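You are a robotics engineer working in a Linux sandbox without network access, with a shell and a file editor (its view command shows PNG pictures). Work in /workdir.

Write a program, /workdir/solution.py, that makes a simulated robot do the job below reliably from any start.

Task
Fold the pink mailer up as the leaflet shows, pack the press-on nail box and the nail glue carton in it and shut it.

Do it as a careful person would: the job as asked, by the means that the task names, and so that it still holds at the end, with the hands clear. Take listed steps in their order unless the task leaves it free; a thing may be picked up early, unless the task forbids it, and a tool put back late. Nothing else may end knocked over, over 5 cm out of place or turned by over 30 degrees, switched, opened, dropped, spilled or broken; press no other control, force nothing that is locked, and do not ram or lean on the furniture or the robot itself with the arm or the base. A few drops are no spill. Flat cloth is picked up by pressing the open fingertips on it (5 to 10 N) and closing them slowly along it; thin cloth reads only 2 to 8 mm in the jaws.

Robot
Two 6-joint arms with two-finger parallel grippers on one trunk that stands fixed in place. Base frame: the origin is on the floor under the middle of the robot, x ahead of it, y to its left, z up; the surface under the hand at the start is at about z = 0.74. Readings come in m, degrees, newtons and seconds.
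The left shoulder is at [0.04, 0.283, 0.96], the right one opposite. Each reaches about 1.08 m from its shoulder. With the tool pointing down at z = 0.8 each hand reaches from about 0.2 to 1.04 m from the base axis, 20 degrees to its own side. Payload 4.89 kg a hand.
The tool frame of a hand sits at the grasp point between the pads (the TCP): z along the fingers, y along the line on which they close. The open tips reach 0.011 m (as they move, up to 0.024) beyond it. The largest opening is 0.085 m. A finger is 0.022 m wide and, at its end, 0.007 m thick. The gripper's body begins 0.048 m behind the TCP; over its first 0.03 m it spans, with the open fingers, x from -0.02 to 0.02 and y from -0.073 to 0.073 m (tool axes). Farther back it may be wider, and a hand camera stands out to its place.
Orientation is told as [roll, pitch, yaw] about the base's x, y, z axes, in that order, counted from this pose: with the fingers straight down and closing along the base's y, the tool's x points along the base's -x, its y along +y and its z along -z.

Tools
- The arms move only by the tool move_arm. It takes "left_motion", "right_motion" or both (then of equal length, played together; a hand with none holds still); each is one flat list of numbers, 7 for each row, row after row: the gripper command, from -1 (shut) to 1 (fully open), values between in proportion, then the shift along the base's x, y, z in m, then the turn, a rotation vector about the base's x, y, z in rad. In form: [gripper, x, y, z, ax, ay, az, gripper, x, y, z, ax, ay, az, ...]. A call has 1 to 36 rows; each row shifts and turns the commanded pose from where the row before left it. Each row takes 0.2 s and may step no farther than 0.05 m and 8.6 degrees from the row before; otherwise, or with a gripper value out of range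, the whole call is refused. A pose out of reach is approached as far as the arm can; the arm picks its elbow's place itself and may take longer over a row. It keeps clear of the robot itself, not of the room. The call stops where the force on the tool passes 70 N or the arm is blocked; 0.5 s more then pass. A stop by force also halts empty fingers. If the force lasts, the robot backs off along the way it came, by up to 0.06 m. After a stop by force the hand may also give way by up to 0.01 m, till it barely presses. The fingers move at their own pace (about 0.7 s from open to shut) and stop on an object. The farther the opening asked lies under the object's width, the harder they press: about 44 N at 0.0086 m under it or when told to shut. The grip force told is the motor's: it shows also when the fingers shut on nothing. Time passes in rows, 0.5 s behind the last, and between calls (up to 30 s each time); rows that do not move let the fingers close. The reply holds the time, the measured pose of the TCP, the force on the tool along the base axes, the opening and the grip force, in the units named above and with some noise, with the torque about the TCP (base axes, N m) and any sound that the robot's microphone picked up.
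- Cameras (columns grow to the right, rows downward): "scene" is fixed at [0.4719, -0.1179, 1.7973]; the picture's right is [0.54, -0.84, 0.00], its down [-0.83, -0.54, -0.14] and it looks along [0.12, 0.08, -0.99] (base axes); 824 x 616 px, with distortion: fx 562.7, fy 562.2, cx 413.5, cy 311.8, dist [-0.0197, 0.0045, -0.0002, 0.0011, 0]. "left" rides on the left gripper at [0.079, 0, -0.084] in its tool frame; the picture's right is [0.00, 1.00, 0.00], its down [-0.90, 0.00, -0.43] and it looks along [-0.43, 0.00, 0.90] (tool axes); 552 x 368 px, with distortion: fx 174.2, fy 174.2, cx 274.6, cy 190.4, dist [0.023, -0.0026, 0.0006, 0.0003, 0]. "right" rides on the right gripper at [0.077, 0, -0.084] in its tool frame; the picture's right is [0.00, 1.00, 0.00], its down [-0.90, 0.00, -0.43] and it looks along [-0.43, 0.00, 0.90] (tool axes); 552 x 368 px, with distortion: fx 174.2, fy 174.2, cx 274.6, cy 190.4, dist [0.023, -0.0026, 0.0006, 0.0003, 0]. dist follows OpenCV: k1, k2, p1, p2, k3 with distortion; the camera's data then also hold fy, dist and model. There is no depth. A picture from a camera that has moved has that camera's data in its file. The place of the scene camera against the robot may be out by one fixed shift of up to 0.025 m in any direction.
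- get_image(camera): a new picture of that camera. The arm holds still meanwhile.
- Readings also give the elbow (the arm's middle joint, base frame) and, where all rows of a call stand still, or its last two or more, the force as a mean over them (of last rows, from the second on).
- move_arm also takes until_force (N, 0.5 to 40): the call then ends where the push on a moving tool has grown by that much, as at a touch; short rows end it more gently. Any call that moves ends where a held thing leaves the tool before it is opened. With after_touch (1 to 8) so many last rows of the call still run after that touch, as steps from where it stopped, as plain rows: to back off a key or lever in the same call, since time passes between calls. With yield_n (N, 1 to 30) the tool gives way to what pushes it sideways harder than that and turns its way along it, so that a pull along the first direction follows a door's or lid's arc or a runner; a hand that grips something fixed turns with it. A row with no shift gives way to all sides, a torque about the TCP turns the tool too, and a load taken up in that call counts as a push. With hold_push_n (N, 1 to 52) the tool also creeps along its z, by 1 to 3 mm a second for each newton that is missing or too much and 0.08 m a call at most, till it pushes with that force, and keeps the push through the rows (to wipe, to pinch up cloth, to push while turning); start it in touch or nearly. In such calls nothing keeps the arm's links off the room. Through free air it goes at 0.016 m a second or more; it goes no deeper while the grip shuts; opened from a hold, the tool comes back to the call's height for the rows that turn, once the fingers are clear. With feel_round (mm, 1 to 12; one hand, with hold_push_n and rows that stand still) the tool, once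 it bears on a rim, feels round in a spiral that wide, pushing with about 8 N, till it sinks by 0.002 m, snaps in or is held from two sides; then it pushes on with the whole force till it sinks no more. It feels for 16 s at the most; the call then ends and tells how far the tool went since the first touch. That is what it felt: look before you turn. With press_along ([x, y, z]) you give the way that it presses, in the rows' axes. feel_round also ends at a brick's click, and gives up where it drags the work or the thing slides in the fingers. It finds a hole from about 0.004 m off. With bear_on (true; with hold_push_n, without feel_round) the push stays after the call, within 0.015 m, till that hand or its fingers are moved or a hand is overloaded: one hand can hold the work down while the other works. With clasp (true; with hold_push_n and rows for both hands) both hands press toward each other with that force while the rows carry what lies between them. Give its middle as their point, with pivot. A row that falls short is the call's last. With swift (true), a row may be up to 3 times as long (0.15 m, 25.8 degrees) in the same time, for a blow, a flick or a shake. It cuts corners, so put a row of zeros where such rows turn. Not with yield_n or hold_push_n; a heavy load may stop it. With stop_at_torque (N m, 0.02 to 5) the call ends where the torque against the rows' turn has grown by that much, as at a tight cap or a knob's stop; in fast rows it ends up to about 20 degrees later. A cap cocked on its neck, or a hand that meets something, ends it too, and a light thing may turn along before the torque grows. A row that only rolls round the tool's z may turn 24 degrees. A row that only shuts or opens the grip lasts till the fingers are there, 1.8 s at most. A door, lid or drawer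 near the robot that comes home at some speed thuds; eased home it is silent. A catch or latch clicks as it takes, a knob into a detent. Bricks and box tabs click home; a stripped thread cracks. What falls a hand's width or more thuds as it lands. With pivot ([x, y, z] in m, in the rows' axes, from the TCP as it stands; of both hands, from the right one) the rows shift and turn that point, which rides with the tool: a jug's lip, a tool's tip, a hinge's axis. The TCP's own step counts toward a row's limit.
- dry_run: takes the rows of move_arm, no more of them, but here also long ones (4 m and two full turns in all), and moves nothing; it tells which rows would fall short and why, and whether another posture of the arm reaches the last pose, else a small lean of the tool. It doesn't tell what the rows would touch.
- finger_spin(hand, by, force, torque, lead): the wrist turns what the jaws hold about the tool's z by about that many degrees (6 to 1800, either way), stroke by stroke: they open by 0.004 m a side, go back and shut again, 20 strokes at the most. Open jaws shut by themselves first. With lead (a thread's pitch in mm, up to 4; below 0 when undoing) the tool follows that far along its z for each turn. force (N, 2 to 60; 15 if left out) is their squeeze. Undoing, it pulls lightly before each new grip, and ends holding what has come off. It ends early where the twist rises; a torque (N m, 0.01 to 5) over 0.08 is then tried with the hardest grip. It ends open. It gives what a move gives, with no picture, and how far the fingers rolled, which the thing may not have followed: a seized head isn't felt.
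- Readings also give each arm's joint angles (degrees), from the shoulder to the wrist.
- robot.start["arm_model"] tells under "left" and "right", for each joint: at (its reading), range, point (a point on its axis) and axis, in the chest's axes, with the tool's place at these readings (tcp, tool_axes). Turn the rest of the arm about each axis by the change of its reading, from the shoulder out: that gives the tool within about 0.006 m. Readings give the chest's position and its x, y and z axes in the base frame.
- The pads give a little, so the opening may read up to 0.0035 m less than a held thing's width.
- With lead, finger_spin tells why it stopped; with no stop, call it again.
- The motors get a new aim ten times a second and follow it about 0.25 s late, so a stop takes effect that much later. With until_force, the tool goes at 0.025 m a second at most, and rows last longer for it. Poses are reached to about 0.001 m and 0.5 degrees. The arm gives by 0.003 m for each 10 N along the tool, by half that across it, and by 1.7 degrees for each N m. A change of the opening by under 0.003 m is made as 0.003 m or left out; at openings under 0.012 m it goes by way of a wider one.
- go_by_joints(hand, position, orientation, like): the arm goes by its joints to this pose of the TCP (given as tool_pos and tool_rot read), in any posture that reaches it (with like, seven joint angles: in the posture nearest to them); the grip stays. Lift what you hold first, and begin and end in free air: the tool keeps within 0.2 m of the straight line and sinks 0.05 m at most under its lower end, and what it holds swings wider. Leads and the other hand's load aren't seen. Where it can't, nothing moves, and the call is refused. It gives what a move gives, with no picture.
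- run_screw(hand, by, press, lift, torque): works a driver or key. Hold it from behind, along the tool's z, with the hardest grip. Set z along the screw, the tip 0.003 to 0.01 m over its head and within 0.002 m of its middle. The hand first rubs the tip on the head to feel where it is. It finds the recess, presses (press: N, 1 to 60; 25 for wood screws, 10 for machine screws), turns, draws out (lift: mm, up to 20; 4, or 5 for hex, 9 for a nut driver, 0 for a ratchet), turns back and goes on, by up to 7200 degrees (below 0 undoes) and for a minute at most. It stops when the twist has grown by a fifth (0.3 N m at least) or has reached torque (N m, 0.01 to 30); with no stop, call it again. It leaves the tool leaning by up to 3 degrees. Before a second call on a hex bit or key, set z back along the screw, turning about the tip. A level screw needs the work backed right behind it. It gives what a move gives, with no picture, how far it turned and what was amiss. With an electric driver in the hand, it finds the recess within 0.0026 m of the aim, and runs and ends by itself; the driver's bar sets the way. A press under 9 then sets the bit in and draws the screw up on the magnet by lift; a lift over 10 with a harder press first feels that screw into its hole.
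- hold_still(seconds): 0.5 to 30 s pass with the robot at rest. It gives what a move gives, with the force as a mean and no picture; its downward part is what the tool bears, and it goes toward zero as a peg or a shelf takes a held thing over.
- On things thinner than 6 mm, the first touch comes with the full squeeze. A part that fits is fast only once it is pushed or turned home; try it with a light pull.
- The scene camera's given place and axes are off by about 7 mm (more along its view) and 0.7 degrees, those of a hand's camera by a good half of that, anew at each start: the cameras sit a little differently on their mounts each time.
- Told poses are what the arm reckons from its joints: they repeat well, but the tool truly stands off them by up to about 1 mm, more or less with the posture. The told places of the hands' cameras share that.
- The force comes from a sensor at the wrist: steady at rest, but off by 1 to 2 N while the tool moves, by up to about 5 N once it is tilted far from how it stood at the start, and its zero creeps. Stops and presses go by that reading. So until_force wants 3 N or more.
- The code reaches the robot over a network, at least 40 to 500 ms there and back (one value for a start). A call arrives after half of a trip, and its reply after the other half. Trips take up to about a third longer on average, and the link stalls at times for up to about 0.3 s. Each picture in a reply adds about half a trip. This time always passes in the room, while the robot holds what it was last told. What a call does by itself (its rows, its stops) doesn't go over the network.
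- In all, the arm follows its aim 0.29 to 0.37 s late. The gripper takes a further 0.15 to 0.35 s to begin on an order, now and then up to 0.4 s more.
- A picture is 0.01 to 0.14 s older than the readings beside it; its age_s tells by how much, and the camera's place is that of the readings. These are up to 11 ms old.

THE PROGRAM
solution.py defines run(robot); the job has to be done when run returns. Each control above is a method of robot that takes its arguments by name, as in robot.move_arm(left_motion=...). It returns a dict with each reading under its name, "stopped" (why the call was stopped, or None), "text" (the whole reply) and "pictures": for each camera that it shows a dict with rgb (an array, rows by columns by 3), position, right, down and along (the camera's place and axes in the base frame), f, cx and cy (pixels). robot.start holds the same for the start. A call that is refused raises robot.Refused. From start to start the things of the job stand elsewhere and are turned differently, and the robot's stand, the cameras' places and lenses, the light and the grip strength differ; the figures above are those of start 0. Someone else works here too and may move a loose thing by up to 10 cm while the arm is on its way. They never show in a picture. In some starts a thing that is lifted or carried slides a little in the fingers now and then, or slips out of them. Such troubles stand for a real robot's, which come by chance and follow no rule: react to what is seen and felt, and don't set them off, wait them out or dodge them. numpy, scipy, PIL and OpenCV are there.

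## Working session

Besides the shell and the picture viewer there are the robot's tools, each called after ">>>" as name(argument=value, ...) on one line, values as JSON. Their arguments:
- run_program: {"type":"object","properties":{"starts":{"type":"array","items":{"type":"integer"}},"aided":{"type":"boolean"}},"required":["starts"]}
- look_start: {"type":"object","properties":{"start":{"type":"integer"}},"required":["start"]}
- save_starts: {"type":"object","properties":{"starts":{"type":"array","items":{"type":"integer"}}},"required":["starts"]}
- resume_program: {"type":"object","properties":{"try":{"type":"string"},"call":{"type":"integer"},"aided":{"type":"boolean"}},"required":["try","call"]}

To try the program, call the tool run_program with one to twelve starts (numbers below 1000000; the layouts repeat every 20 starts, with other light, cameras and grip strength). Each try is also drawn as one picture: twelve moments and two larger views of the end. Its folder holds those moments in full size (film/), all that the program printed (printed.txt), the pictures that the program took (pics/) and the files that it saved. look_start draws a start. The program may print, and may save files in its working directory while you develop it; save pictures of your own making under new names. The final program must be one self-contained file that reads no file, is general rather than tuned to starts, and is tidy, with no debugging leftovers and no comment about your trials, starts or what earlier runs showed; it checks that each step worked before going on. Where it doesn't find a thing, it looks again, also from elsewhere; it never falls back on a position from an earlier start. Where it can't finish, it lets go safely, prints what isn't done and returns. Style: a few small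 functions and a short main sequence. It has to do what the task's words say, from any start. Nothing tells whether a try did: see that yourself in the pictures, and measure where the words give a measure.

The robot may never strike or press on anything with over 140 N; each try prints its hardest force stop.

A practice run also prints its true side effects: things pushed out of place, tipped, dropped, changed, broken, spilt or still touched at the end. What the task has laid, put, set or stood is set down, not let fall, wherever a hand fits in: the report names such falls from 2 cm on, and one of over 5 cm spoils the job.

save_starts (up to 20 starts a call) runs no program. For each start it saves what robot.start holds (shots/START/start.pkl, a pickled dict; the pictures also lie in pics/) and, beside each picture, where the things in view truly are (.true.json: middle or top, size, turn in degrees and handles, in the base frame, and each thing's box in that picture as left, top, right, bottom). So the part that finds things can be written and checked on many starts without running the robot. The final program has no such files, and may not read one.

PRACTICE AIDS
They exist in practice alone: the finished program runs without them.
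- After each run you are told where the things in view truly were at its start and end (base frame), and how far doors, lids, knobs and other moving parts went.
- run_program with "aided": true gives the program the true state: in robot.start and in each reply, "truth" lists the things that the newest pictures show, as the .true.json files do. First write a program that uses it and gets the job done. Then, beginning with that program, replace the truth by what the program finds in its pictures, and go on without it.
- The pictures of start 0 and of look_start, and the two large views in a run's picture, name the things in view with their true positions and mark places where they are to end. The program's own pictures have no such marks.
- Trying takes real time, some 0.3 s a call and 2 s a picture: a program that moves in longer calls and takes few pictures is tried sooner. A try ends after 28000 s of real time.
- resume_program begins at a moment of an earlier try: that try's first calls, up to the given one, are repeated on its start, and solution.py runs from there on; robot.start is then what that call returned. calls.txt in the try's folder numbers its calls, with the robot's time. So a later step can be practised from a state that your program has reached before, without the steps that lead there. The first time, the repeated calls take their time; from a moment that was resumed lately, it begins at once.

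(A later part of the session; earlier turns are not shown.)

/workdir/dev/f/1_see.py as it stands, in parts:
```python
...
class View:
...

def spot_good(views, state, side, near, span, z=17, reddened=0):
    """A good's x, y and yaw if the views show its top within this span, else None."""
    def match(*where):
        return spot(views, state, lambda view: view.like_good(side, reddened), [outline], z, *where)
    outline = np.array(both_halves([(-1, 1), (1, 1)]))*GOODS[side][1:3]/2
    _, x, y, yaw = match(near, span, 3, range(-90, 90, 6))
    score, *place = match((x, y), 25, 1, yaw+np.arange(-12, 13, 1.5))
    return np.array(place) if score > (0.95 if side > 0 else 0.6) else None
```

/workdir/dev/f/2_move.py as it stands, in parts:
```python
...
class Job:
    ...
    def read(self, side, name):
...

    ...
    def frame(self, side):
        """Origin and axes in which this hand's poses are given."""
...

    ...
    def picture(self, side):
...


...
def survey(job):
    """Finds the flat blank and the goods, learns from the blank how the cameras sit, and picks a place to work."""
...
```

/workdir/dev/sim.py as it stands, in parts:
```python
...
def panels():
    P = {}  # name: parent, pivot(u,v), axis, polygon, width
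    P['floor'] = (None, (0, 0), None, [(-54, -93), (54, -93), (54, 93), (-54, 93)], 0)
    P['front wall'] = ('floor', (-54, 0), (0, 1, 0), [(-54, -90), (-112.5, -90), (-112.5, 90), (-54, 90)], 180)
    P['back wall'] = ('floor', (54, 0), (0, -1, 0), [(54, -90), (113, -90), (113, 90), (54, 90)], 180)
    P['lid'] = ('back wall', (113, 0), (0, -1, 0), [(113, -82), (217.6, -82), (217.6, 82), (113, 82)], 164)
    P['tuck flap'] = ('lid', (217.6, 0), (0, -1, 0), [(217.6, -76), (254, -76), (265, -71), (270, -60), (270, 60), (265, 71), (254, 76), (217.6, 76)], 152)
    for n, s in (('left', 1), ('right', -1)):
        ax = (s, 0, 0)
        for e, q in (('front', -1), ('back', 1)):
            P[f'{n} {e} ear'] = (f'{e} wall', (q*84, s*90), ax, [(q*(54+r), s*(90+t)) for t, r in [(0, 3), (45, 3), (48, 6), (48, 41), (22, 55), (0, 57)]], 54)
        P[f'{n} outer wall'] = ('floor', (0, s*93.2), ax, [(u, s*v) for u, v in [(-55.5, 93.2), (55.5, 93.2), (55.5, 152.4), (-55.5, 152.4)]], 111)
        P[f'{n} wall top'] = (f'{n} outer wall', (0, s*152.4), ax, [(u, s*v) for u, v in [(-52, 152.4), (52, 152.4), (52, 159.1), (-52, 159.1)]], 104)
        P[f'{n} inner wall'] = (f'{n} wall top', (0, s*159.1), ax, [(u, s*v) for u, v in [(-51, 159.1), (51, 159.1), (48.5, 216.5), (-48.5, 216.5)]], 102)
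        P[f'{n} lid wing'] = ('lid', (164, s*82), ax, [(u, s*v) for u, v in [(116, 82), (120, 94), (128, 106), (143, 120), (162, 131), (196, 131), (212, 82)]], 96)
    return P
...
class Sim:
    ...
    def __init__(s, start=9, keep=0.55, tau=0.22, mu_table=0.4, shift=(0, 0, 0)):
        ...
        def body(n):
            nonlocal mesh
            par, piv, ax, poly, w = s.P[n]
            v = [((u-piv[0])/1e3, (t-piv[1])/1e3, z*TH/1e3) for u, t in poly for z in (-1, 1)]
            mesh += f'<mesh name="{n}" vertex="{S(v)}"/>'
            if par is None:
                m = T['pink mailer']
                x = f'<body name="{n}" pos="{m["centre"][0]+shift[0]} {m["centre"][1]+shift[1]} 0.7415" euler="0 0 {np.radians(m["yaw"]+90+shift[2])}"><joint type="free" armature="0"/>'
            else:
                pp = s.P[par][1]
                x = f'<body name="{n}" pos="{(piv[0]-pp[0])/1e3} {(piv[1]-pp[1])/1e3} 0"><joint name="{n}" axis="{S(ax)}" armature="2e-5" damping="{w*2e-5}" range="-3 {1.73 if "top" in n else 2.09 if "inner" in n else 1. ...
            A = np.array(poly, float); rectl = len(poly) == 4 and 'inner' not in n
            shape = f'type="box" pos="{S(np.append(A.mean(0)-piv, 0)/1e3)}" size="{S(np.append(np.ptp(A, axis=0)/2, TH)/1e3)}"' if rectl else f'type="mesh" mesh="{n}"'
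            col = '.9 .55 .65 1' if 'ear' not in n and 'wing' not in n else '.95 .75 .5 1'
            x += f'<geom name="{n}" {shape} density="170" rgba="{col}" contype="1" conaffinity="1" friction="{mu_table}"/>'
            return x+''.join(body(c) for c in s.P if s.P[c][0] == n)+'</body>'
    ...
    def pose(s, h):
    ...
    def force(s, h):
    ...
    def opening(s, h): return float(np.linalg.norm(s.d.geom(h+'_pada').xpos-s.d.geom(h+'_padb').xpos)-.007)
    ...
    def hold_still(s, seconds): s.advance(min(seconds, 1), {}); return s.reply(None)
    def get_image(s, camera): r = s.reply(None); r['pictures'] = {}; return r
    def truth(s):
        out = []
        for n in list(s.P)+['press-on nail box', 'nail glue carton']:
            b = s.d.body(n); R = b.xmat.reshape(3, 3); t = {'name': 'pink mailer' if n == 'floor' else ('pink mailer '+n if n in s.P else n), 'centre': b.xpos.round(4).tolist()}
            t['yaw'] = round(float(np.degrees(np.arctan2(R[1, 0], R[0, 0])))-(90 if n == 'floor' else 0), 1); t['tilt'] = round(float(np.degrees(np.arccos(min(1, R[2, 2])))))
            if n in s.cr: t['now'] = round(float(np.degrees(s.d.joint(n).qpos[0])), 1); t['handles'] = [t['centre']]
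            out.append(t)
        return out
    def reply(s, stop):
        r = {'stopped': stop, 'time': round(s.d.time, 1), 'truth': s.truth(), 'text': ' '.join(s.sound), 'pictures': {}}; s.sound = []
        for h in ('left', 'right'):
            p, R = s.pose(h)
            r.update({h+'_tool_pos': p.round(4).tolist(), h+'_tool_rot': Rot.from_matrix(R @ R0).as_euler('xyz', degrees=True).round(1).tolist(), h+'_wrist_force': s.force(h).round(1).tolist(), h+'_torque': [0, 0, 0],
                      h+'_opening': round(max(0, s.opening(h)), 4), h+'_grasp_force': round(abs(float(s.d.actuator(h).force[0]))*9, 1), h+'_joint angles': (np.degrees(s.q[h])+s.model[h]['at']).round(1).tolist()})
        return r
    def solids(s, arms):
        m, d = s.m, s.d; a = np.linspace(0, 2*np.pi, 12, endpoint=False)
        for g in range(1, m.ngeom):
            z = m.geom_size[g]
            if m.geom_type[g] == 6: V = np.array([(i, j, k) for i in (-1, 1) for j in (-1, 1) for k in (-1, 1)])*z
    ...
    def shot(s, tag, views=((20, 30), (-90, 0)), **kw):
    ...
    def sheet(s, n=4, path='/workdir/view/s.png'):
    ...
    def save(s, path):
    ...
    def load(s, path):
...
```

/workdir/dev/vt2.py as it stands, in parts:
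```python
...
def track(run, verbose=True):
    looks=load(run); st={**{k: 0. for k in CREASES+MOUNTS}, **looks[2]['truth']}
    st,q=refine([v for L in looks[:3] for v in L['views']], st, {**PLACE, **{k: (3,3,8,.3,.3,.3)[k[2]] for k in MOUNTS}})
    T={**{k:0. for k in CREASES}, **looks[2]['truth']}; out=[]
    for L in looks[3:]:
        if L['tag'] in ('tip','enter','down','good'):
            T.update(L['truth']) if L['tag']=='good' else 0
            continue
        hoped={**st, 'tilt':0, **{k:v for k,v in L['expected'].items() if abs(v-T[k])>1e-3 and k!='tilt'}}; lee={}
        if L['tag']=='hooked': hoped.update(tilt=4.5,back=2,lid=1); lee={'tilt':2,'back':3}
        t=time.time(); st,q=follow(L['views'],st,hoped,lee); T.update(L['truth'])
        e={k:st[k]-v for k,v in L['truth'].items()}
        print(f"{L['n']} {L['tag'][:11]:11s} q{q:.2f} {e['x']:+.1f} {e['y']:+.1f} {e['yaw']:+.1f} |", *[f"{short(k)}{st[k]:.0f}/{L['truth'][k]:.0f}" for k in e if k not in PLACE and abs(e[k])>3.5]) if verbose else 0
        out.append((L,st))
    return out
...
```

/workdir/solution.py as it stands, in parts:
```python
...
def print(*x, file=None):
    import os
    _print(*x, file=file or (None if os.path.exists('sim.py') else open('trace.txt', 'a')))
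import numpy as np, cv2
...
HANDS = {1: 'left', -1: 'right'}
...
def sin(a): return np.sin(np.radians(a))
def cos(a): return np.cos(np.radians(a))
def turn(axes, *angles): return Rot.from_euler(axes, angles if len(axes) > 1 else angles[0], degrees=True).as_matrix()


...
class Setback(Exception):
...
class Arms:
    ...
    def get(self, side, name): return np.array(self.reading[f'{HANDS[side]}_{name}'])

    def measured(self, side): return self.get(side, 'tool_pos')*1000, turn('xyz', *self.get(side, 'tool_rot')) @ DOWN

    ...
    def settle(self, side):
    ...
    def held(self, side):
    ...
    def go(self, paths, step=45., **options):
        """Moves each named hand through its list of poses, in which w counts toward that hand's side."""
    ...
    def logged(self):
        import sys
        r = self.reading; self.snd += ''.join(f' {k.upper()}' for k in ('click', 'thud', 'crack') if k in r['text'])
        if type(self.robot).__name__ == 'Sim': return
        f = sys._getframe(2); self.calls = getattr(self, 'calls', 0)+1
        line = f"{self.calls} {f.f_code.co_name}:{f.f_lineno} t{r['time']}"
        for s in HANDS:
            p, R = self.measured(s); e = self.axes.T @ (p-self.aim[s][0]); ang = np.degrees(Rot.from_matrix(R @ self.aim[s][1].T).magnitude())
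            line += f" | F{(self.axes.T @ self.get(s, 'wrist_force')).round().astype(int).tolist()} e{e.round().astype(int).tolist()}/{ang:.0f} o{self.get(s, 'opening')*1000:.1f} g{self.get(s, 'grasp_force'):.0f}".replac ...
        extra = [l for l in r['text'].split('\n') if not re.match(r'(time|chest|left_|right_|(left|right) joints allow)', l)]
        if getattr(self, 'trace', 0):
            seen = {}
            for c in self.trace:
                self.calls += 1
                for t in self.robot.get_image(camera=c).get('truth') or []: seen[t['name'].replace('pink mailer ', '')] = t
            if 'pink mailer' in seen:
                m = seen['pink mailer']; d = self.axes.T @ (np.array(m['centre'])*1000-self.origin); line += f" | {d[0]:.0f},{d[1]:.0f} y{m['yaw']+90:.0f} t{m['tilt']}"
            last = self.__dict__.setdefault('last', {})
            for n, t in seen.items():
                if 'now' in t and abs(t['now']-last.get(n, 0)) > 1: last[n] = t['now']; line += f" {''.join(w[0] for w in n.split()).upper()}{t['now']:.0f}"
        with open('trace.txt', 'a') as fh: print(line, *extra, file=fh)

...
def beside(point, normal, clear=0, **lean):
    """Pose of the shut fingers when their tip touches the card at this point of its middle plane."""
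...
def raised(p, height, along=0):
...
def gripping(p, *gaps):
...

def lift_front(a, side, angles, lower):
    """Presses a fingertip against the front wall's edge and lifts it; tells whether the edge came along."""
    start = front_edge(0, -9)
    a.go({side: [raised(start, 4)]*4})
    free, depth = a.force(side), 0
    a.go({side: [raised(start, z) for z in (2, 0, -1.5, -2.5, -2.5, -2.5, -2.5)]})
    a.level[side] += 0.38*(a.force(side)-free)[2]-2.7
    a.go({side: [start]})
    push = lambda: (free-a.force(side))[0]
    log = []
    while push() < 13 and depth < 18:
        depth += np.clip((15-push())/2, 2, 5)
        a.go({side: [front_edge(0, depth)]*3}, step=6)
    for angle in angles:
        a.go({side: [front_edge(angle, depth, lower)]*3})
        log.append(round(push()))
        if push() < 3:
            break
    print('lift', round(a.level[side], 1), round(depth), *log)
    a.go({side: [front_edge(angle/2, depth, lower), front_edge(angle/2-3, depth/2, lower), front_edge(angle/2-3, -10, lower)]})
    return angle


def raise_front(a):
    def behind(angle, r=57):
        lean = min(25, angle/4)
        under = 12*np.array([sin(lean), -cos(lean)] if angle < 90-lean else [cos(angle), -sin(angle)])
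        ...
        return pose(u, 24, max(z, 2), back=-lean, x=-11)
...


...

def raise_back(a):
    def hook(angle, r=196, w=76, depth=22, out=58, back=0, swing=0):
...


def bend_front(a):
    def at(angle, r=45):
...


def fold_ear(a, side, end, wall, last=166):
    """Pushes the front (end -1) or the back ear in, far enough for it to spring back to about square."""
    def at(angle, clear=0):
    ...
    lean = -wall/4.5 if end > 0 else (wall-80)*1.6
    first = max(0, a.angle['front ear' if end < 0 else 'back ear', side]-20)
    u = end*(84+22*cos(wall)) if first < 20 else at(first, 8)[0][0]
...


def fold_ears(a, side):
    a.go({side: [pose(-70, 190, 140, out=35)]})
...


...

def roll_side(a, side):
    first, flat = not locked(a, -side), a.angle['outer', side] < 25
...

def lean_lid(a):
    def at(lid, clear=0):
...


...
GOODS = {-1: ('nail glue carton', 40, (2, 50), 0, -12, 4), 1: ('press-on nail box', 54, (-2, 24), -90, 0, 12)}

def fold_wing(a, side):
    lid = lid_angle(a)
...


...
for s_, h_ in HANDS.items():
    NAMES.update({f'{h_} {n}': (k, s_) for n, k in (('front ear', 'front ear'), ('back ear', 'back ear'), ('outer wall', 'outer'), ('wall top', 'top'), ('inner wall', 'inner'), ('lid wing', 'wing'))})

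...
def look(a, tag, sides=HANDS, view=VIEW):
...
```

```bash
cd /workdir/dev/f && cat > 3_steps.py <<'E'


# ---------------------------------------------------------------- front and back wall

def on_floor(u, w, **lean):
    return beside((u, w, 1.5), (0, 0, 1), **lean)


def pin(job, side, p, force=32):
    """Comes down at this pose and presses with about this force."""
    job.go({side: [raised(p, 12, 15)]+[raised(p, 3)]*3})
    free, depth = job.force(side)[2], 0
    for _ in range(4):
        missing = force-(job.force(side)[2]-free)
        if missing < 4:
            break
        depth += 0.3*missing
        job.go({side: [raised(p, -depth)]*2}, step=3)


def unpin(p):
    return [raised(p, 3), raised(p, 15), raised(p, 25, 15)]


def lift_front(job, side, angles, lower):
    """Feels for the table, then lifts the front wall by friction on its edge; tells how far the edge came along."""
    def edge(angle, depth):
        r = 58.5-depth
        return pose(-54-r*cos(angle)-1.5*sin(angle), 24, max(0, r*sin(angle)-lower), x=-11)
    def push():
        return (free-job.force(side))[0]
    start = edge(0, -9)
    job.go({side: [raised(start, 4)]*4})
    free, depth = job.force(side), 0
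    job.go({side: [raised(start, z) for z in (2, 0, -1.5, -2.5, -2.5, -2.5, -2.5)]})
    job.level[side] += 0.38*(job.force(side)-free)[2]-2.7
    job.go({side: [start]})
    while push() < 13 and depth < 18:
        depth += np.clip((15-push())/2, 2, 5)
        job.go({side: [edge(0, depth)]*3}, step=6)
    for angle in angles:
        job.go({side: [edge(angle, depth)]*3})
        if push() < 3:
            break
    job.go({side: [edge(angle/2, depth), edge(angle/2-3, depth/2), edge(angle/2-3, -10)]})
    return angle


def raise_front(job):
    """Pins the floor, lifts the front wall till a fingertip fits under it, and bends it up."""
    def behind(angle, r=57):
        lean = min(25, angle/4)
        under = 12*np.array([sin(lean), -cos(lean)] if angle < 90-lean else [cos(angle), -sin(angle)])
        u, z = under+[-54-r*cos(angle)-1.5*sin(angle), 1.5+r*sin(angle)-1.5*cos(angle)]
        return pose(u, 24, max(z, 2), back=-lean, x=-11)
    side, hold = -1 if job.state['yaw'] > 0 else 1, on_floor(3, -24, back=30, gap=85)
    job.go({side: [pose(-130, 90, 120), pose(-130, 50, 50)], -side: [pose(20, 60, 150, back=15, gap=85), raised(hold, 40, 30)]})
    pin(job, -side, hold, 40)
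    if job.state['front'] < 5:
        lift_front(job, side, (2, 4, 7, 11, 14, 17, 20, 22), 0)
    if job.state['front'] < 13:
        any(lift_front(job, side, (7, 10, 14, 18, 22, 27, 32, 38, 42), 4) > 40 for _ in range(2))
    job.go({side: [pose(-123, 24, 3, x=-11)]+[behind(t) for t in (12, 18, 25, 33, 42, 52, 63, 75, 88, 100, 106, 106)]})
    job.go({side: [behind(80), behind(55, 60), behind(35, 75), pose(-130, 80, 110)], -side: [job.held(-side)]*2+unpin(hold)[:2]})
    job.go({-side: [raised(hold, 80, 30), pose(10, 90, 170, gap=85)]})
    return {'front': 49}


def on_front(angle, r=25, gap=0, roll=0, pivot=190, lift=0):
    """Pose in which the jaws hold the front wall at this angle; roll tips the mailer about this hand's side."""
    p, R, gap = pose(-54-r*cos(angle), 14, 1.5+r*sin(angle), back=angle-90, spin=-90, gap=gap)
    tip, pivot = turn('x', -roll), np.array([0, pivot, 0])
    return pivot+tip @ (p-pivot)+[0, -300*(1-cos(roll)), lift], tip @ R, gap


def check_front(job, side):
    if not 1.2 < job.opening(side) < 7:
        raise Setback('the front wall is not in the jaws')


def take_front(job, side, angle):
    job.go({side: [on_front(angle, r, 46) for r in (115, 68, 25, 25)]+gripping(on_front(angle), 28, 10, 0, 0, 0, 0, 0)})
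    check_front(job, side)


def leave_front(job, side, angle):
    job.go({side: [on_front(angle)]+[on_front(angle, gap=30)]*4+[on_front(angle, 100, 30)]})


def carry(job, side, x, yaw):
    """Takes the mailer by its front wall and slides it to this distance, between the two goods."""
    angle = np.clip(job.state['front'], 58, 89)
    take_front(job, side, angle)
    job.go({side: [on_front(angle, lift=2)]})
    job.state.update(x=x, y=job.home[1], yaw=yaw)
    job.go({side: [on_front(angle, lift=2), on_front(angle)]}, step=20)
    check_front(job, side)
    return angle


def centre(job):
    side = 1 if job.state['y'] < 0 else -1
    angle = carry(job, side, job.home[0], 0)
    leave_front(job, side, angle-6*(angle < 82))
    return {}


def raise_back(job):
    """Tips the blank so that a finger gets under the lid's far end, pins the floor and swings lid and back wall up."""
    def hook(angle, r=196, w=76, depth=22, out=58, back=0, swing=0):
        point, normal = (54+r*cos(angle), w, 1.5+r*sin(angle)), (sin(angle), 0, -cos(angle))
        return raised(beside(point, normal, out=out, back=back, spin=90, swing=swing), 0, -depth)
    def push(angle, r):
        return hook(angle, r, 48, 0, 10, 14)
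    def low(away, z=12):
        return pose(247+away/4, 54+away, z, out=58, spin=90, swing=15)
    side, hold = 1 if job.state['y'] > 0 else -1, on_floor(-22, 14, back=-40, gap=85)
    job.go({side: [pose(60, 220, 190, out=20, gap=40)]})
    carry(job, -side, np.clip(400, job.first_x-30, job.first_x-10), 25*side)
    job.go({-side: [on_front(58, roll=7, lift=4), on_front(58, roll=14, lift=8)],
            side: [pose(170, 220, 120, out=30, spin=45), low(60, 60)]})
    check_front(job, -side)
    job.go({side: [low(40), low(0), low(0)]}, step=25)
    job.go({-side: [on_front(51+roll/2, roll=roll, lift=2) for roll in (10, 6, 3, 0)]})
    leave_front(job, -side, 51)
    look(job, {'tilt': 4.5, 'back': 2, 'front': 49}, [-side])
    job.go({-side: [pose(-75, 14, 105, back=-32, gap=85), raised(hold, 12, 60)]})
    pin(job, -side, hold)
    way = [hook(t, swing=max(0, 25-t)) for t in (12, 16, 21, 27, 34, 42)]
    way += [hook(50, 198, 76, 22, 54, 0), hook(58, 201, 76, 22, 47, 2), hook(67, 206, 75, 21, 38, 5),
            hook(76, 212, 69, 19, 28, 8), hook(85, 215, 58, 18, 18, 11), hook(94, 216, 50, 16, 10, 14)]
    job.go({side: way+[push(t, 201) for t in (104, 112, 120, 127, 134, 134, 134)]})
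    job.go({side: [push(t, 203) for t in (122, 108, 96, 85, 75, 65)]+[push(55, 215), pose(160, 170, 240, spin=45)]})
    job.go({-side: unpin(hold)+[raised(hold, 12, 70)], side: [pose(40, 190, 230, out=20)]})
    return {'back': 60, 'lid': 1}


def bend_front(job):
    """Bends the front wall far over, so that it stays steep."""
    def at(angle, r=45):
        return beside((-54-r*cos(angle), 25, 1.5+r*sin(angle)), (-sin(angle), 0, -cos(angle)), back=-36)
    side, hold = 1 if job.state['y'] < 0 else -1, on_floor(28, 25, back=5, gap=85)
    job.go({side: [pose(-140, 170, 130, back=-20)],
            -side: [pose(-20, 30, 130, back=-15, gap=85), pose(-10, 20, 80, back=-10, gap=85), raised(hold, 40)]})
    pin(job, -side, hold)
    job.go({side: [pose(-135, 25, 40, back=-36)]+[at(t) for t in (35, 47, 60, 75, 90, 105, 120, 130, 133, 133, 133)]})
    job.go({side: [at(110, 47), at(80, 50), at(50, 55), pose(-125, 100, 70, back=-20), pose(-100, 170, 150, out=15)]}, step=30)
    job.go({-side: unpin(hold)+[pose(-10, 20, 100, gap=85)]})
    return {'front': 67}


# ---------------------------------------------------------------- ears and side walls

def fold_ear(job, side, end, wall, last=166):
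    """Pushes the front (end -1) or the back ear in, far enough for it to spring back to about square."""
    def at(angle, clear=0):
        point, normal = hinge+35*(sin(angle)*inward+[0, cos(angle), 0]), -cos(angle)*inward+[0, sin(angle), 0]
        return beside(point, normal, clear, out=45, back=lean*min(angle/90, 1))
    inward, hinge = np.array([-end*sin(wall), 0, cos(wall)]), np.array([end*(54+13*cos(wall)), 90, 1.5+13*sin(wall)])
    lean = -wall/4.5 if end > 0 else (wall-80)*1.6
    first = max(0, job.state['front ear' if end < 0 else 'back ear', side]-25)
    u = end*(84+22*cos(wall)) if first < 20 else at(first, 8)[0][0]
    way = [pose(u, 175, 60, out=45), pose(u, 127, 15, out=45)]+[at(t) for t in (*np.arange(first, last, 20), last, last, 140, 115)]
    job.go({side: way+[at(90, 8), pose(0, 160, 70, out=45)]}, step=30)


def fold_ears(job, side):
    job.go({side: [pose(-70, 190, 140, out=35)]})
    take_front(job, -side, max(70, job.state['front']))
    job.go({-side: [on_front(80)]})
    fold_ear(job, side, -1, 80)
    fold_ear(job, side, 1, job.state['back'])
    leave_front(job, -side, 70)
    job.go({side: [pose(-30, 190, 150, out=35)]})
    return {('front ear', side): 81, ('back ear', side): 79, 'back': min(job.state['back'], 53)}


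def inner_wall(outer, fold, along):
    """Point on the inner wall's face and the face's normal, as (w, z); fold is its angle against the outer wall."""
    def way(angle):
        return np.array([cos(angle), sin(angle)])
    normal = way(outer+fold-90)
    return [93.2, 1.5]+59.2*way(outer)+6.7*way(outer+fold/2)+along*way(outer+fold)+1.5*normal, normal


def under_side(outer, fold=0, clear=0):
    """Pose in which the shut fingers push the side flap."""
    point, normal = inner_wall(outer, fold, min(44, 38+fold/5))
    return beside((-4, *point), (0, *normal), clear-1.5+max(0, 40-outer-fold)/3, out=np.interp(fold, (30, 100), (50, 20)))


def round_side(fold, height=22, extra=1):
    """Pose in which the jaws stand round the outer and the inner wall."""
    inside, outside = inner_wall(90, fold, 50-fold/15)[0], np.array([94.7, height])
    (w, z), (dw, dz) = (inside+outside)/2, outside-inside
    return pose(0, w, z, out=np.degrees(np.arctan2(-dz, dw)), gap=np.hypot(dw, dz)+extra)


def astride(outer):
    """Pose in which the lower of the open fingers bears on the outer wall near its top."""
    return pose(0, 95.2+48*cos(outer), 48*sin(outer), out=40, gap=85, y=42.5)


def on_ears(wall, dz):
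    """Pose in which the two fingers press on the two ears and so bring front and back wall to this angle."""
    u, z = 54+45.3*cos(wall)-41*sin(wall), 3+45.3*sin(wall)+41*cos(wall)
    return pose(0, 94, z+dz, spin=-90, gap=min(85, 2*u-7+(90-wall)/8))


def get_under_side(job, side, wall, pivot):
    """Tips the mailer by its front wall, so that the other hand can get under the side flap."""
    job.go({-side: [on_front(wall, roll=3400/(pivot+210), pivot=pivot, lift=12)], side: [pose(-4, 250, 60, out=50)]})
    check_front(job, -side)
    job.go({side: [pose(-4, w, 10, out=50) for w in (236, 200, 200)]}, step=25)
    job.go({-side: [on_front(wall, roll=5, pivot=pivot, lift=5), on_front(wall, lift=1), on_front(wall)]})
    if job.force(-side)[2] > 9:  # the wall has slid in the jaws: grip it anew
        job.go({-side: gripping(on_front(wall), 14, 14, 14, 14, 0, 0, 0, 0, 0)})
    check_front(job, -side)


def curl_side(job, side, fold):
    """Bends the inner wall over the upright outer one, then takes both between the open fingers."""
    def lead(outer, fold, clear=0):
        point, normal = inner_wall(outer, fold, 44)
        return pose(0, *point+clear*normal, out=46, gap=74, y=-37)
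    job.go({side: [under_side(90, f) for f in (*np.linspace(fold, 112, 9), 112)]}, step=20)
    job.go({side: [under_side(*p) for p in ((85, 90), (70, 70), (55, 58), (42, 45, 15))]+[lead(42, 45, 35)]*4}, step=25)
    job.go({side: [lead(*p) for p in ((46, 55), (55, 61), (65, 68), (75, 76), (83, 83))]+[round_side(90, extra=2)]*2}, step=15)


def lock_side(job, side, fold):
    """Squeezes the inner wall upright and drags it down, with an ever firmer grip, till its tabs click."""
    def at(out=0, gap=0, z=22):
        return gripping(pose(0, 94.7-wide/2, z, out=out, gap=wide), gap)
    job.clicked = False
    job.go({side: [round_side(f) for f in (*np.linspace(fold, 150, 9), 150)]+[pose(0, 84.5, 22, gap=21)]*2})
    for out, gap in [(0, 0)]+[(13, 0), (0, 0), (-8, 0), (0, 13)]*5:
        wide = job.opening(side)
        if wide < 11.5 or job.clicked:
            break
        job.go({side: at(out, gap)*4})
    wide = 9.6
    for gap, z in ((6, 22), (4, 32), (2, 32), (0, 32)):
        if job.clicked or not 8 < job.opening(side) < 14:
            break
        job.go({side: at(gap=gap, z=z)*6})
        job.go({side: at(gap=gap, z=z-17-(6-gap)*2)*3}, step=4)
        if not job.clicked:
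            job.go({side: at(z=14, gap=gap)+at(z=14, gap=13)*4+at(z=32, gap=13)})
    if job.clicked:
        job.go({side: at(gap=30, z=16)*4+at(gap=30, z=100)})
    else:
        way = at(gap=22)*3+[round_side(f, extra=4) for f in (150, 125, 100)]+[astride(t) for t in (90, 65, 40)]
        job.go({side: way+[raised(astride(40), 0, 70)]}, step=20)


def fold_of(job, side):
    return max(0, job.state['top', side]+job.state['inner', side])


def locked(job, side):
    return job.state['outer', side] > 78 and fold_of(job, side) > 160


def roll_side(job, side):
    """Raises a side flap, rolls it over the ears and locks it, while the other hand keeps front and back wall upright."""
    first, outer, fold = not locked(job, -side), job.state['outer', side], fold_of(job, side)
    flat, curled = outer < 25, outer >= 25 and fold > 75
    job.go({side: [pose(-20, 240, 150, out=40)]})
    if flat or not first:
        take_front(job, -side, np.clip(job.state['front'], 70, 89))
    if flat and not first:
        for end in (-1, 1):
            fold_ear(job, side, end, 89, 174)
    if flat:
        get_under_side(job, side, *((80, 190) if first else (89, 95)))
        outer, fold = 18, 0
    elif not curled:
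        job.go({side: [under_side(outer, fold, 30), under_side(outer, fold, 6)]}, step=20)
    if flat and first:
        job.go({side: [under_side(t) for t in (18, 26, 36, 48, 60, 72, 84, 90, 90, 70, 50, 33)]})
        leave_front(job, -side, 70)
        outer = 36
        look(job, {('outer', side): outer}, [-side])
    if first:
        job.go({-side: [on_ears(57, 70), on_ears(57, 8)]+[on_ears(t, -2) for t in range(57, 82, 3)]})
    if not curled:
        job.go({side: [under_side(t, fold) for t in np.linspace(outer, 90, 7)]}, step=20)
    if first:
        job.go({-side: [on_ears(t, dz) for t, dz in ((84, -2), (87, -2), (90, -2), (90, -5), (90, -7), (90, -7))]})
    if curled:
        way = [raised(astride(40), 0, 70)]+[astride(t) for t in (40, 40, 50, 62, 75, 90, 90)]
        job.go({side: way+[round_side(fold, 48, 8)]*3+[round_side(fold+12, 48)]*2}, step=15)
    else:
        curl_side(job, side, fold)
    lock_side(job, side, fold+18 if curled else 90)
    if first:
        job.go({-side: [raised(on_ears(90, 0), z) for z in (3, 15, 60)]})
    else:
        leave_front(job, -side, 89)
    if not job.clicked:
        return {('outer', side): 52, ('top', side): 38, ('inner', side): 70}
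    return {('outer', side): 90, ('top', side): 82, ('inner', side): 98, ('front ear', side): 90, ('back ear', side): 90,
            'front': 89, 'back': 89}


# ---------------------------------------------------------------- packing

def lid_angle(job):
    """How far the lid has come down from upright."""
    return job.state['lid']+job.state['back']-90


def on_lid(lid, r, w, front=0):
    """Point r from the lid's hinge and this far before its middle plane."""
    return np.array([55-r*sin(lid)-front*cos(lid), w, 60.5+r*cos(lid)-front*sin(lid)])


def lean_lid(job):
    """Bends the lid back, to make room for a hand in the tray."""
    def at(lid, clear=0):
        return beside(on_lid(lid, 88, 55), (-cos(lid), 0, -sin(lid)), clear, out=8)
    take_front(job, 1, 89)
    way = [pose(-15, 90, 170, out=8), at(0, 22)]+[at(t) for t in (-10, -20, -30, -40, -40, -20)]
    job.go({-1: way+[at(-5, 10), pose(-15, 110, 180, out=8)]}, step=25)
    leave_front(job, 1, 89)
    return {'lid': -11}


def on_mailer(job, side, place):
    """A good's x, y and yaw as this hand's u, w and spin."""
    origin, axes = job.frame(side)
    return np.array([*(place[:2]-origin[:2]) @ axes[:2, :2], (side*(place[2]-job.state['yaw'])+90) % 180-90])


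def seek_good(job, side):
    """Where this side's good lies outside the mailer; looks from above its last place, then round about."""
    u, w, _ = on_mailer(job, side, job.goods[side])
    for u, w in ((u+10, max(w, 190)), (-60, 170), (60, 330), (-110, 60)):
        job.go({side: [pose(u, w, 240, gap=85)]})
        place = spot_good([job.picture(side)], job.state, side, job.frame(side)[0][:2], 520)
        if place is not None and np.any(abs(on_mailer(job, side, place)[:2]) > (55, 95)):
            job.goods[side] = place
            return on_mailer(job, side, place)
    return None


def fetch(job, side):
    """Takes the good by its long sides, once a close look shows it still between the fingers."""
    def at(z, gap):
        return gripping(pose(u, w, z, spin=spin, gap=width), gap)
    width = GOODS[side].width
    for _ in range(3):
        u, w, spin = aim = on_mailer(job, side, job.goods[side])
        job.go({side: at(100, 80)+at(42, 80)})
        place = spot_good([job.picture(side)], job.state, side, job.goods[side][:2], 130)
        if place is None:
            break
        job.goods[side] = place
        u, w, spin = on_mailer(job, side, place)
        spin = aim[2]+(spin-aim[2]+90) % 180-90
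        if np.linalg.norm([u, w, spin]-aim) < 20:
            job.go({side: at(32, 80)+at(9, 80)*2+at(9, width-4)*6})
            check_good(job, side)
            job.go({side: at(30, width-4)+at(110, width-4)})
            return
    raise Setback(f'the {GOODS[side].name} is not where it was')


def check_good(job, side):
    if not -2.5 < job.opening(side)-GOODS[side].width < 3:
        raise Setback(f'the {GOODS[side].name} is not in the jaws')


def put_in(job, side):
    """Brings the good over the tray, allows for how it now sits in the fingers, and sets it down."""
    def at(z, wider=-4, nearer=0):
        return gripping(pose(u-nearer, w, 12+good.drop+z, spin=good.spin, out=good.out, gap=good.width), good.width+wider)
    good = GOODS[side]
    u, w = good.to
    check_good(job, side)
    job.go({side: [pose(-15, 190, 115, spin=good.spin, gap=good.width-4)]})
    check_good(job, side)
    job.go({side: at(85, nearer=8)+at(62)})
    check_good(job, side)
    place = spot_good([job.picture(side)], job.state, side, job.measured(side)[0][:2], 30, 82+good.drop)
    if place is not None:
        u, w = good.to-np.clip(on_mailer(job, side, place)[:2]-good.to, -15, 15)*abs(np.array([cos(good.spin), sin(good.spin)]))
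    job.go({side: at(58)+at(20)+at(0)*2}, step=8)
    job.go({side: at(0, 7)*4+at(30, 7)+at(110, 7, 15)}, step=25)


def pack(job, side):
    found = seek_good(job, side)
    if found is not None:
        u, w, _ = found
        lacking = (200 if u > -10 else 150 if u > -120 else 0)-abs(w)
        if lacking > 0:  # no room for the hand beside the mailer
            job.home[1] = job.state['y']-side*np.sign(w)*(lacking+15)
            return centre(job)
        fetch(job, side)
        put_in(job, side)
    job.go({side: [pose(-15, GOODS[side].to[1], 150, gap=85)]})
    place = spot_good([job.picture(side)], job.state, side, job.frame(side)[0][:2], 70, 20, 0.25)
    job.packed[side] = place is not None and np.all(abs(on_mailer(job, side, place)[:2]) < (35, 70))
    return {}


# ---------------------------------------------------------------- shutting

def fold_wing(job, side):
    """Holds the lid with one hand and bends its wing right over with the other."""
    def grip(gap, r=91):
        return pose(*on_lid(lid, r, -25), back=-lid, spin=-90, gap=gap)
    def at(angle, s=36, clear=0):
        point, normal = on_lid(lid, 60, 82+s*cos(angle), s*sin(angle)), [cos(angle)*cos(lid), sin(angle), cos(angle)*sin(lid)]
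        return beside(point, normal, clear, out=62, back=-lid, swing=np.interp(angle, (0, 120), (6, -16)))
    lid, ready = lid_angle(job), pose(40, 215, 150, out=50)
    job.go({-side: [pose(20, 90, 260, spin=-70, gap=50), grip(50, 185)], side: [pose(-10, 200, 200, out=35), ready]})
    job.go({-side: [grip(50, 120)]+[grip(gap) for gap in (40, 20, 0, 0, 0, 0, 0)], side: [ready]*2+[raised(at(0, clear=12), 0, 40)]})
    job.go({side: [at(0, clear=12)]+[at(t) for t in range(0, 180, 15)]+[at(177, 38, -3)]*3}, step=25)
    job.go({side: [at(160), at(135), at(110), at(90, clear=10), pose(0, 190, 160, out=40)]}, step=30)
    job.go({-side: [grip(30)]*4+[grip(30, 185), pose(20, 90, 260, spin=-70, gap=30)]})
    return {('wing', side): 92}


def open_lid(job, side):
    """Lifts a half-shut lid by its tuck flap, until it stays about upright."""
    def under(lid, w=56, clear=0):
        point, normal = on_lid(lid, 104.6+24*cos(tuck), w, 24*sin(tuck)), (-cos(lid+tuck), 0, -sin(lid+tuck))
        return beside(point, normal, clear, out=62)
    lid, tuck = lid_angle(job), job.state['tuck']
    job.go({side: [pose(-40, 190, 170, out=45), under(lid, 130, 12), under(lid, 56, 12)]})
    job.go({side: [under(t) for t in (*np.linspace(lid, -25, 10), -25, -10)]+[under(0, 56, 10), under(0, 130, 10)]}, step=20)


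def fold_tuck(job, side):
    """Pinches the tuck flap and bends it as far as its crease goes."""
    def at(lid, tuck, gap=0):
        return pose(*on_lid(lid, 104.6+16*cos(tuck), 20, 16*sin(tuck)), out=28, back=-lid-tuck, spin=-90, gap=gap)
    lid, tuck = lid_angle(job), job.state['tuck']
    way = [pose(20, 130, 260, out=25, spin=-70, gap=60), raised(at(lid, tuck, 60), 0, 70)]
    job.go({side: way+[at(lid, tuck, gap) for gap in (60, 40, 20, 0, 0, 0, 0, 0)]})
    job.go({side: [at(min(lid, 70-t), t) for t in (*np.linspace(tuck, 110, 14), 110)]})
    job.go({side: [at(-40+60*k, 110-61*k) for k in (*np.linspace(0, 1, 13), 1)]})
    job.go({side: [at(10, 54)]+[at(3, 57, gap) for gap in (0, 26, 26, 26, 26)]+[raised(at(3, 57, 26), 0, 60)]})


def close_lid(job, side):
    """With one finger on the lid and one on the tuck flap, guides the flap in behind the front wall; presses the lid home."""
    def corner(lid, tuck):
        rear = on_lid(lid, 80, -40, -1.5)
        front = on_lid(lid, 104.6+31*cos(tuck)+1.5*sin(tuck), -40, 31*sin(tuck)-1.5*cos(tuck))
        du, _, dz = rear-front
        return pose(*(rear+front)/2, back=-np.degrees(np.arctan2(dz, du)), spin=-90, gap=np.hypot(du, dz))
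    def top(lid, gap, lean=0, r=80):
        return pose(*on_lid(lid, r, -40, -1.5), back=lean, spin=-90, gap=gap, y=gap/2)
    start = top(min(lid_angle(job), 24)-5, 52, 30)
    job.go({side: [pose(-10, 20, 255, spin=-90, back=15, gap=52), raised(start, 0, 45)]})
    bends = (24, 60), (24, 63), (30, 71), (36, 80), (42, 89), (48, 98), (53, 106), (57, 110), (61, 110)
    job.go({side: [start]+[corner(*bend) for bend in bends]}, step=12)
    job.go({side: [corner(65, 109), corner(69, 106), corner(69, 106), top(71, 48, -8)]+[top(t, 48) for t in (74, 82, 88, 88)]}, step=12)
    job.go({side: [top(88, gap, r=82) for gap in (58, 68, 78, 85, 85, 85)]+[top(t, 85, r=82) for t in (90, 92, 94, 96, 96)]}, step=12)
    job.go({side: [top(88, 85), raised(top(88, 85), 70), pose(-40, 90, 190, gap=85, spin=-60)]})


def shut(job):
    side = -1 if job.state['y'] < 0 else 1
    hold, away = beside((-1, 88.7, 61.2), (0, 0, 1), out=78, spin=90, gap=85), pose(-10, 200, 170, out=35, spin=45, gap=85)
    job.go({-side: [away, raised(hold, 25, 40)]})
    pin(job, -side, hold, 25)
    if lid_angle(job)+job.state['tuck'] > 68:
        open_lid(job, side)
        look(job, {'lid': -8, 'tuck': 35}, [side])
    fold_tuck(job, side)
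    look(job, {'lid': 3, 'tuck': 57}, [side])
    close_lid(job, side)
    job.go({-side: unpin(hold)+[raised(hold, 25, 40), away]})
    return {'lid': 91, 'tuck': 88}
E
cat > 4_main.py <<'E'


# ---------------------------------------------------------------- the order of the work

def lacking(job):
    """The steps that the mailer still lacks, in the leaflet's order."""
    state, near = job.state, 1 if job.state['y'] > 0 else -1
    loose = not any(locked(job, s) for s in HANDS)
    astray = np.linalg.norm(job.home-[state['x'], state['y']]) > 35 or abs(state['yaw']) > 9
    done = not loose and lid_angle(job) > 84 and all(job.packed.values())
    steps = [(state['front'] < 38, raise_front), (state['back'] < 42, raise_back), (astray, centre), (state['front'] < 59, bend_front)]
    steps += [(loose and min(state['front ear', s], state['back ear', s]) < 66 and state['outer', s] < 25, fold_ears, s)
              for s in (-near, near)]
    steps += [(not locked(job, s), roll_side, s) for s in (near, -near)]
    steps += [(lid_angle(job) > -6 and not all(job.packed.values()), lean_lid)]+[(not job.packed[s], pack, s) for s in (-1, 1)]
    steps += [(state['wing', s] < 80 and state['tuck'] < 25, fold_wing, s) for s in HANDS]+[(True, shut)]
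    return [] if done else [step[1:] for step in steps if step[0]]


def back_off(job):
    """Opens both hands and draws them away, along the fingers and upward."""
    for s in HANDS:
        job.settle(s)
    ways = {s: gripping(job.held(s), *[min(85, job.opening(s)+20)]*4) for s in HANDS}
    job.go({s: way+[raised(way[0], 10, 50), raised(way[0], 90, 60)] for s, way in ways.items()})


def work(job):
    """Takes step after step and looks at what each did; a step that only eases the later ones may be given up."""
    tries, easing = Counter(), {centre: 4, bend_front: 2, lean_lid: 2}
    while steps := [step for step in lacking(job) if tries[step] < easing.get(step[0], np.inf)]:
        action, *side = step = steps[0]
        if tries[step] == 6:
            raise Setback(f'{action.__name__} did not work')
        tries[step] += 1
        try:
            hoped = action(job, *side)
        except Setback as setback:
            print(f'{action.__name__}: {setback}')
            back_off(job)
            hoped = {}
        look(job, hoped)


def run(robot):
    job = Job(robot)
    try:
        survey(job)
        work(job)
        print('The mailer is folded, packed and shut.')
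    except (Setback, robot.Refused) as setback:
        print(f'Gave up: {setback}. Not done:', ', '.join(step[0].__name__ for step in lacking(job)) if job.home is not None else 'all')
        back_off(job)
E
cat > 9_dev.py <<'E'


# ---------------------------------------------------------------- DEV
import os, sys, pickle, builtins
LOCAL = os.path.exists('sim.py')
def print(*x):
    builtins.print(*x, file=None if LOCAL else open('trace.txt', 'a'))
NAMES = {'front wall': 'front', 'back wall': 'back', 'lid': 'lid', 'tuck flap': 'tuck'}
for s_, h_ in HANDS.items():
    NAMES.update({f'{h_} {n}': (k, s_) for n, k in (('front ear', 'front ear'), ('back ear', 'back ear'), ('outer wall', 'outer'), ('wall top', 'top'), ('inner wall', 'inner'), ('lid wing', 'wing'))})
def short(k): return k[0].upper() if isinstance(k, str) and k in PANELS and k != 'tuck' else k if isinstance(k, str) else 'lr'[k[1] < 0]+''.join(w[0] for w in k[0].split()).upper()
class D: calls = 0; n = 0; truth = {}; things = {}; job = None; snd = ''; said = {}; step = 'survey'
class Proxy:
    def __init__(s, r): s.r, s.start, s.Refused = r, r.start, r.Refused
    def move_arm(s, **kw):
        r = s.r.move_arm(**kw); D.calls += 1; j = D.job; f = sys._getframe(2); j.reading = r
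        D.snd += ''.join(f' {k.upper()}' for k in ('click', 'thud', 'crack') if k in r['text'])
        line = f"{D.calls} {f.f_code.co_name}:{f.f_lineno} t{r['time']}"
        for h in HANDS:
            line += f" | F{j.force(h).round().astype(int).tolist()} o{j.opening(h):.1f} g{j.read(h, 'grasp_force'):.0f}".replace(', ', ',')
        extra = [l for l in r['text'].split('\n') if not re.match(r'(time|chest|left_|right_|(left|right) joints allow)', l)]
        if not LOCAL: print(line, *extra)
        if r['stopped']: print(f' STOP {D.calls} {f.f_code.co_name}:{f.f_lineno}', r['stopped'][:90])
        elif 'short' in r['text']: print(f' SHORT {D.calls} {f.f_code.co_name}:{f.f_lineno}', [l[:120] for l in extra if 'short' in l])
        return r
    def get_image(s, camera):
        r = s.r.get_image(camera=camera); D.calls += 1; D.n += 1; j = D.job
        for t in r.get('truth') or []:
            n = t['name'].replace('pink mailer ', ''); D.things[n] = t
            if n == 'pink mailer': D.truth.update(x=t['centre'][0]*1000, y=t['centre'][1]*1000, yaw=t['yaw']+90)
            if n in NAMES: D.truth[NAMES[n]] = t['now']
        if not LOCAL: pickle.dump(dict(tag=D.step, cam=camera, pic=r['pictures'][camera], truth=r.get('truth'), state=dict(j.state), call=D.calls, job={k: v for k, v in vars(j).items() if k not in ('robot', 'reading')},
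                                       reading={k: v for k, v in j.reading.items() if k != 'pictures'}), open(f'log{D.n:03d}_{D.step}_{camera}.pkl', 'wb'))
        return r
def tell(tag, st):
    T = D.truth; e = ''
    if 'x' in T: e = ' '.join(f'{st[k]-T[k]:+.1f}' for k in PLACE)
    ang = [f'{short(k)}{st[k]:.0f}'+(f'/{T[k]:.0f}' if abs(st[k]-T.get(k, st[k])) > 4 else '') for k in CREASES
           if abs(st[k]-D.said.get(k, (0, 0))[0]) > 3 or abs(T.get(k, st[k])-D.said.get(k, (0, 0))[1]) > 3 and k in T if not D.said.update({k: (st[k], T.get(k, st[k]))})]
    print(f"{tag} c{D.calls} p{D.n} t{D.job.reading['time']:.0f}{D.snd} {st['x']:.0f},{st['y']:.0f},{st['yaw']:.0f} q{D.share:.2f} [{e}]", *ang); D.snd = ''; D.truth = {}
def wrap(name, before=None, after=None):
    f = globals()[name]
    def g(*a, **k):
        if before: before(*a, **k)
        r = f(*a, **k)
        if after: after(r, *a, **k)
        return r
    g.__name__ = name; globals()[name] = g
wrap('refine', after=lambda r, *a: setattr(D, 'share', r[1]))
wrap('search', before=lambda *a: print(f' search q{D.share:.2f}'))
wrap('look', after=lambda r, j, h, s=HANDS: tell(D.step+'.'*(len(s) < 2), j.state))
wrap('survey', after=lambda r, j: (tell('survey', j.state), print(' mounts', [round(float(j.state[k]), 1) for k in MOUNTS])))
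wrap('lift_front', after=lambda r, j, s, *a: print(f' lift {r} level {j.level[s]:.1f}'))
def _good(r, v, st, side, near, span, z=17, red=0):
    t = D.things.get(GOODS[side].name)
    print(f'  good{side} span{span} z{z} s{D.score:.2f}', None if r is None else on_mailer(D.job, side, r).round().tolist(),
          t and r is not None and f"err {r[0]-t['centre'][0]*1000:+.0f} {r[1]-t['centre'][1]*1000:+.0f} {(r[2]-t['yaw']+90) % 180-90:+.0f} z{t['centre'][2]*1000-740+8.5:.0f} tilt{t['tilt']}" or '')
wrap('spot', after=lambda r, *a: setattr(D, 'score', r[0])); wrap('spot_good', after=_good)
for n_ in ('raise_front', 'raise_back', 'centre', 'bend_front', 'fold_ears', 'roll_side', 'lean_lid', 'pack', 'fold_wing', 'shut'):
    def _b(j, *s, n=n_):
        D.step = n+''.join(map(str, s))
        if LOCAL and not os.environ.get('NOSAVE'): j.robot.r.save(f'/tmp/{D.step}.pkl'); pickle.dump({k: v for k, v in vars(j).items() if k not in ('robot', 'reading')}, open(f'/tmp/{D.step}.job', 'wb'))
    wrap(n_, before=_b)
_Job = Job
def Job(robot):
    D.job = _Job(Proxy(robot)); return D.job
E
cd /workdir/dev; cat > build.sh <<'E'
cd /workdir/dev; cat f/[0-4]_*.py $([ "$1" = final ] || echo f/9_dev.py) > ../solution.py
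E
python3 - <<'E'
s=open('sim.py').read()
s=s.replace("""    def get_image(s, camera): r = s.reply(None); r['pictures'] = {}; return r
""","""    def get_image(s, camera):
        r = s.reply(None); p, R = s.pose(camera); C = np.array([[0, 1, 0], [-.902, 0, -.431], [-.431, 0, .902]]) @ R.T; c = p+R @ [.079, 0, -.084]
        W, H, f = 552, 368, 174.2; img = np.full((H, W, 3), (185, 148, 100), np.float32); Z = np.zeros((H, W))
        for g, (V, col) in enumerate(s.solids(False), 1):
            n = s.m.geom(g).name; Q = (V-c) @ C.T
            if Q[:, 2].min() < .012 or n in (camera+'_cam', camera+'_strut'): continue
            col = (40, 38, 36) if '_' in n else (25, 55, 40) if 'glue' in n else (180, 140, 190) if 'nail' in n else (200, 128, 138)
            hull = ConvexHull(Q); P = Q[:, :2]/Q[:, 2:]*f+[274.6, 190.4]
            for tri, eq in zip(hull.simplices, hull.equations):
                if eq[3] < 1e-6: continue
                lo = np.maximum(np.floor(P[tri].min(0)).astype(int), 0); hi = np.minimum(np.ceil(P[tri].max(0)).astype(int)+1, (W, H))
                if (hi <= lo).any(): continue
                X, Y = np.meshgrid(np.arange(lo[0], hi[0]), np.arange(lo[1], hi[1])); T = P[tri]
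                e = np.array([(T[(i+1) % 3, 0]-T[i, 0])*(Y-T[i, 1])-(T[(i+1) % 3, 1]-T[i, 1])*(X-T[i, 0]) for i in range(3)])
                z = -(eq[0]*(X-274.6)/f+eq[1]*(Y-190.4)/f+eq[2])/eq[3]; sl = np.s_[lo[1]:hi[1], lo[0]:hi[0]]; ok = ((e >= 0).all(0) | (e <= 0).all(0)) & (z > Z[sl])
                side = 'nail' in n and abs((eq[:3] @ C)[2]) < .5
                Z[sl][ok] = z[ok]; img[sl][ok] = np.array((90, 60, 45) if side else col)*(.7+.3*abs((eq[:3] @ C)[2]))
        img = np.uint8(np.clip(cv2.GaussianBlur(img, (0, 0), .7)+np.random.randn(H, W, 3)*2, 0, 255)); s.last = img
        r['pictures'] = {camera: dict(rgb=img, position=c+C.T @ [.002, -.002, .006], right=C[0], down=C[1], along=C[2], f=f, fy=f, cx=274.6, cy=190.4, dist=[0]*5)}; return r
""")
open('sim.py','w').write(s)
E
cat > loc.py <<'E'
import sys,time
from sim import Sim
exec(open('../solution.py').read())
r=Sim(int(sys.argv[1])); t=time.time(); run(r); print(time.time()-t); r.shot('end'); r.sheet(2)
E
cat > st.py <<'E'
import sys,time,os
from sim import Sim
os.environ['NOSAVE']=os.environ.get('NOSAVE','1')
exec(open('../solution.py').read())
r=Sim(int(os.environ.get('START',18))); r.load('/tmp/%s.pkl'%sys.argv[1]); job=Job(r); vars(job).update(pickle.load(open('/tmp/%s.job'%sys.argv[1],'rb')))
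def shots(tag, views=((20,30),(-90,0)), **k): r.shot(tag, views, **k); print(tag, *[f"{short(NAMES[t['name'][12:]])}{t['now']:.0f}" for t in r.truth() if abs(t.get('now',0))>3])
try: exec(sys.argv[2])
finally:
    if r.frames: r.sheet(4 if len(r.frames)<17 else 6)
E
sh build.sh; python3 loc.py 18 2>&1 | tail -70
```

```text
  good1 span550 z17 s3.27 [225.0, 233.0, 44.0] err +0 +0 -0 z17 tilt0
  good-1 span550 z17 s1.38 [-151.0, 350.0, -42.0] err +0 +1 -0 z17 tilt0
survey c9 p6 t8 454,-39,32 q1.00 [+0.1 +0.0 -0.1]
 mounts [2.0, -2.1, 6.1, -0.0, -0.0, 0.1, 2.1, -2.6, 6.2, 0.1, -0.0, 0.0]
 lift 22 level 0.0
 lift 42 level 0.0
raise_front c48 p8 t66 455,-39,32 q0.99 [+0.1 -0.2 -0.0] F49
raise_back. c58 p9 t88 426,-65,-23 q1.00 [-0.9 -0.6 +0.2]
raise_back c68 p11 t108 427,-63,-21 q0.98 [+0.0 -0.2 +0.0] B61
centre c75 p13 t120 491,-66,-0 q0.98 [+0.1 -0.1 -0.0]
bend_front c85 p15 t137 491,-66,-0 q0.98 [+0.1 -0.1 -0.1] F64
fold_ears1 c95 p17 t162 492,-66,-0 q0.97 [-0.1 -0.0 -0.0] tuck4 lFE28/85 lBE78
fold_ears1 c105 p19 t185 493,-67,-1 q0.97 [-0.1 -0.0 -0.0]
fold_ears1 c115 p21 t208 494,-67,-1 q0.96 [-0.0 +0.0 -0.1]
fold_ears1 c125 p23 t231 494,-67,-1 q0.97 [+0.0 -0.0 -0.0]
fold_ears1 c135 p25 t254 495,-67,-1 q0.97 [-0.1 -0.1 -0.0]
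fold_ears1 c145 p27 t278 496,-67,-1 q0.97 [-0.0 +0.0 -0.0]
Gave up: fold_ears did not work. Not done: fold_ears, fold_ears, roll_side, roll_side, pack, pack, fold_wing, fold_wing, shut
67.66357493400574
```

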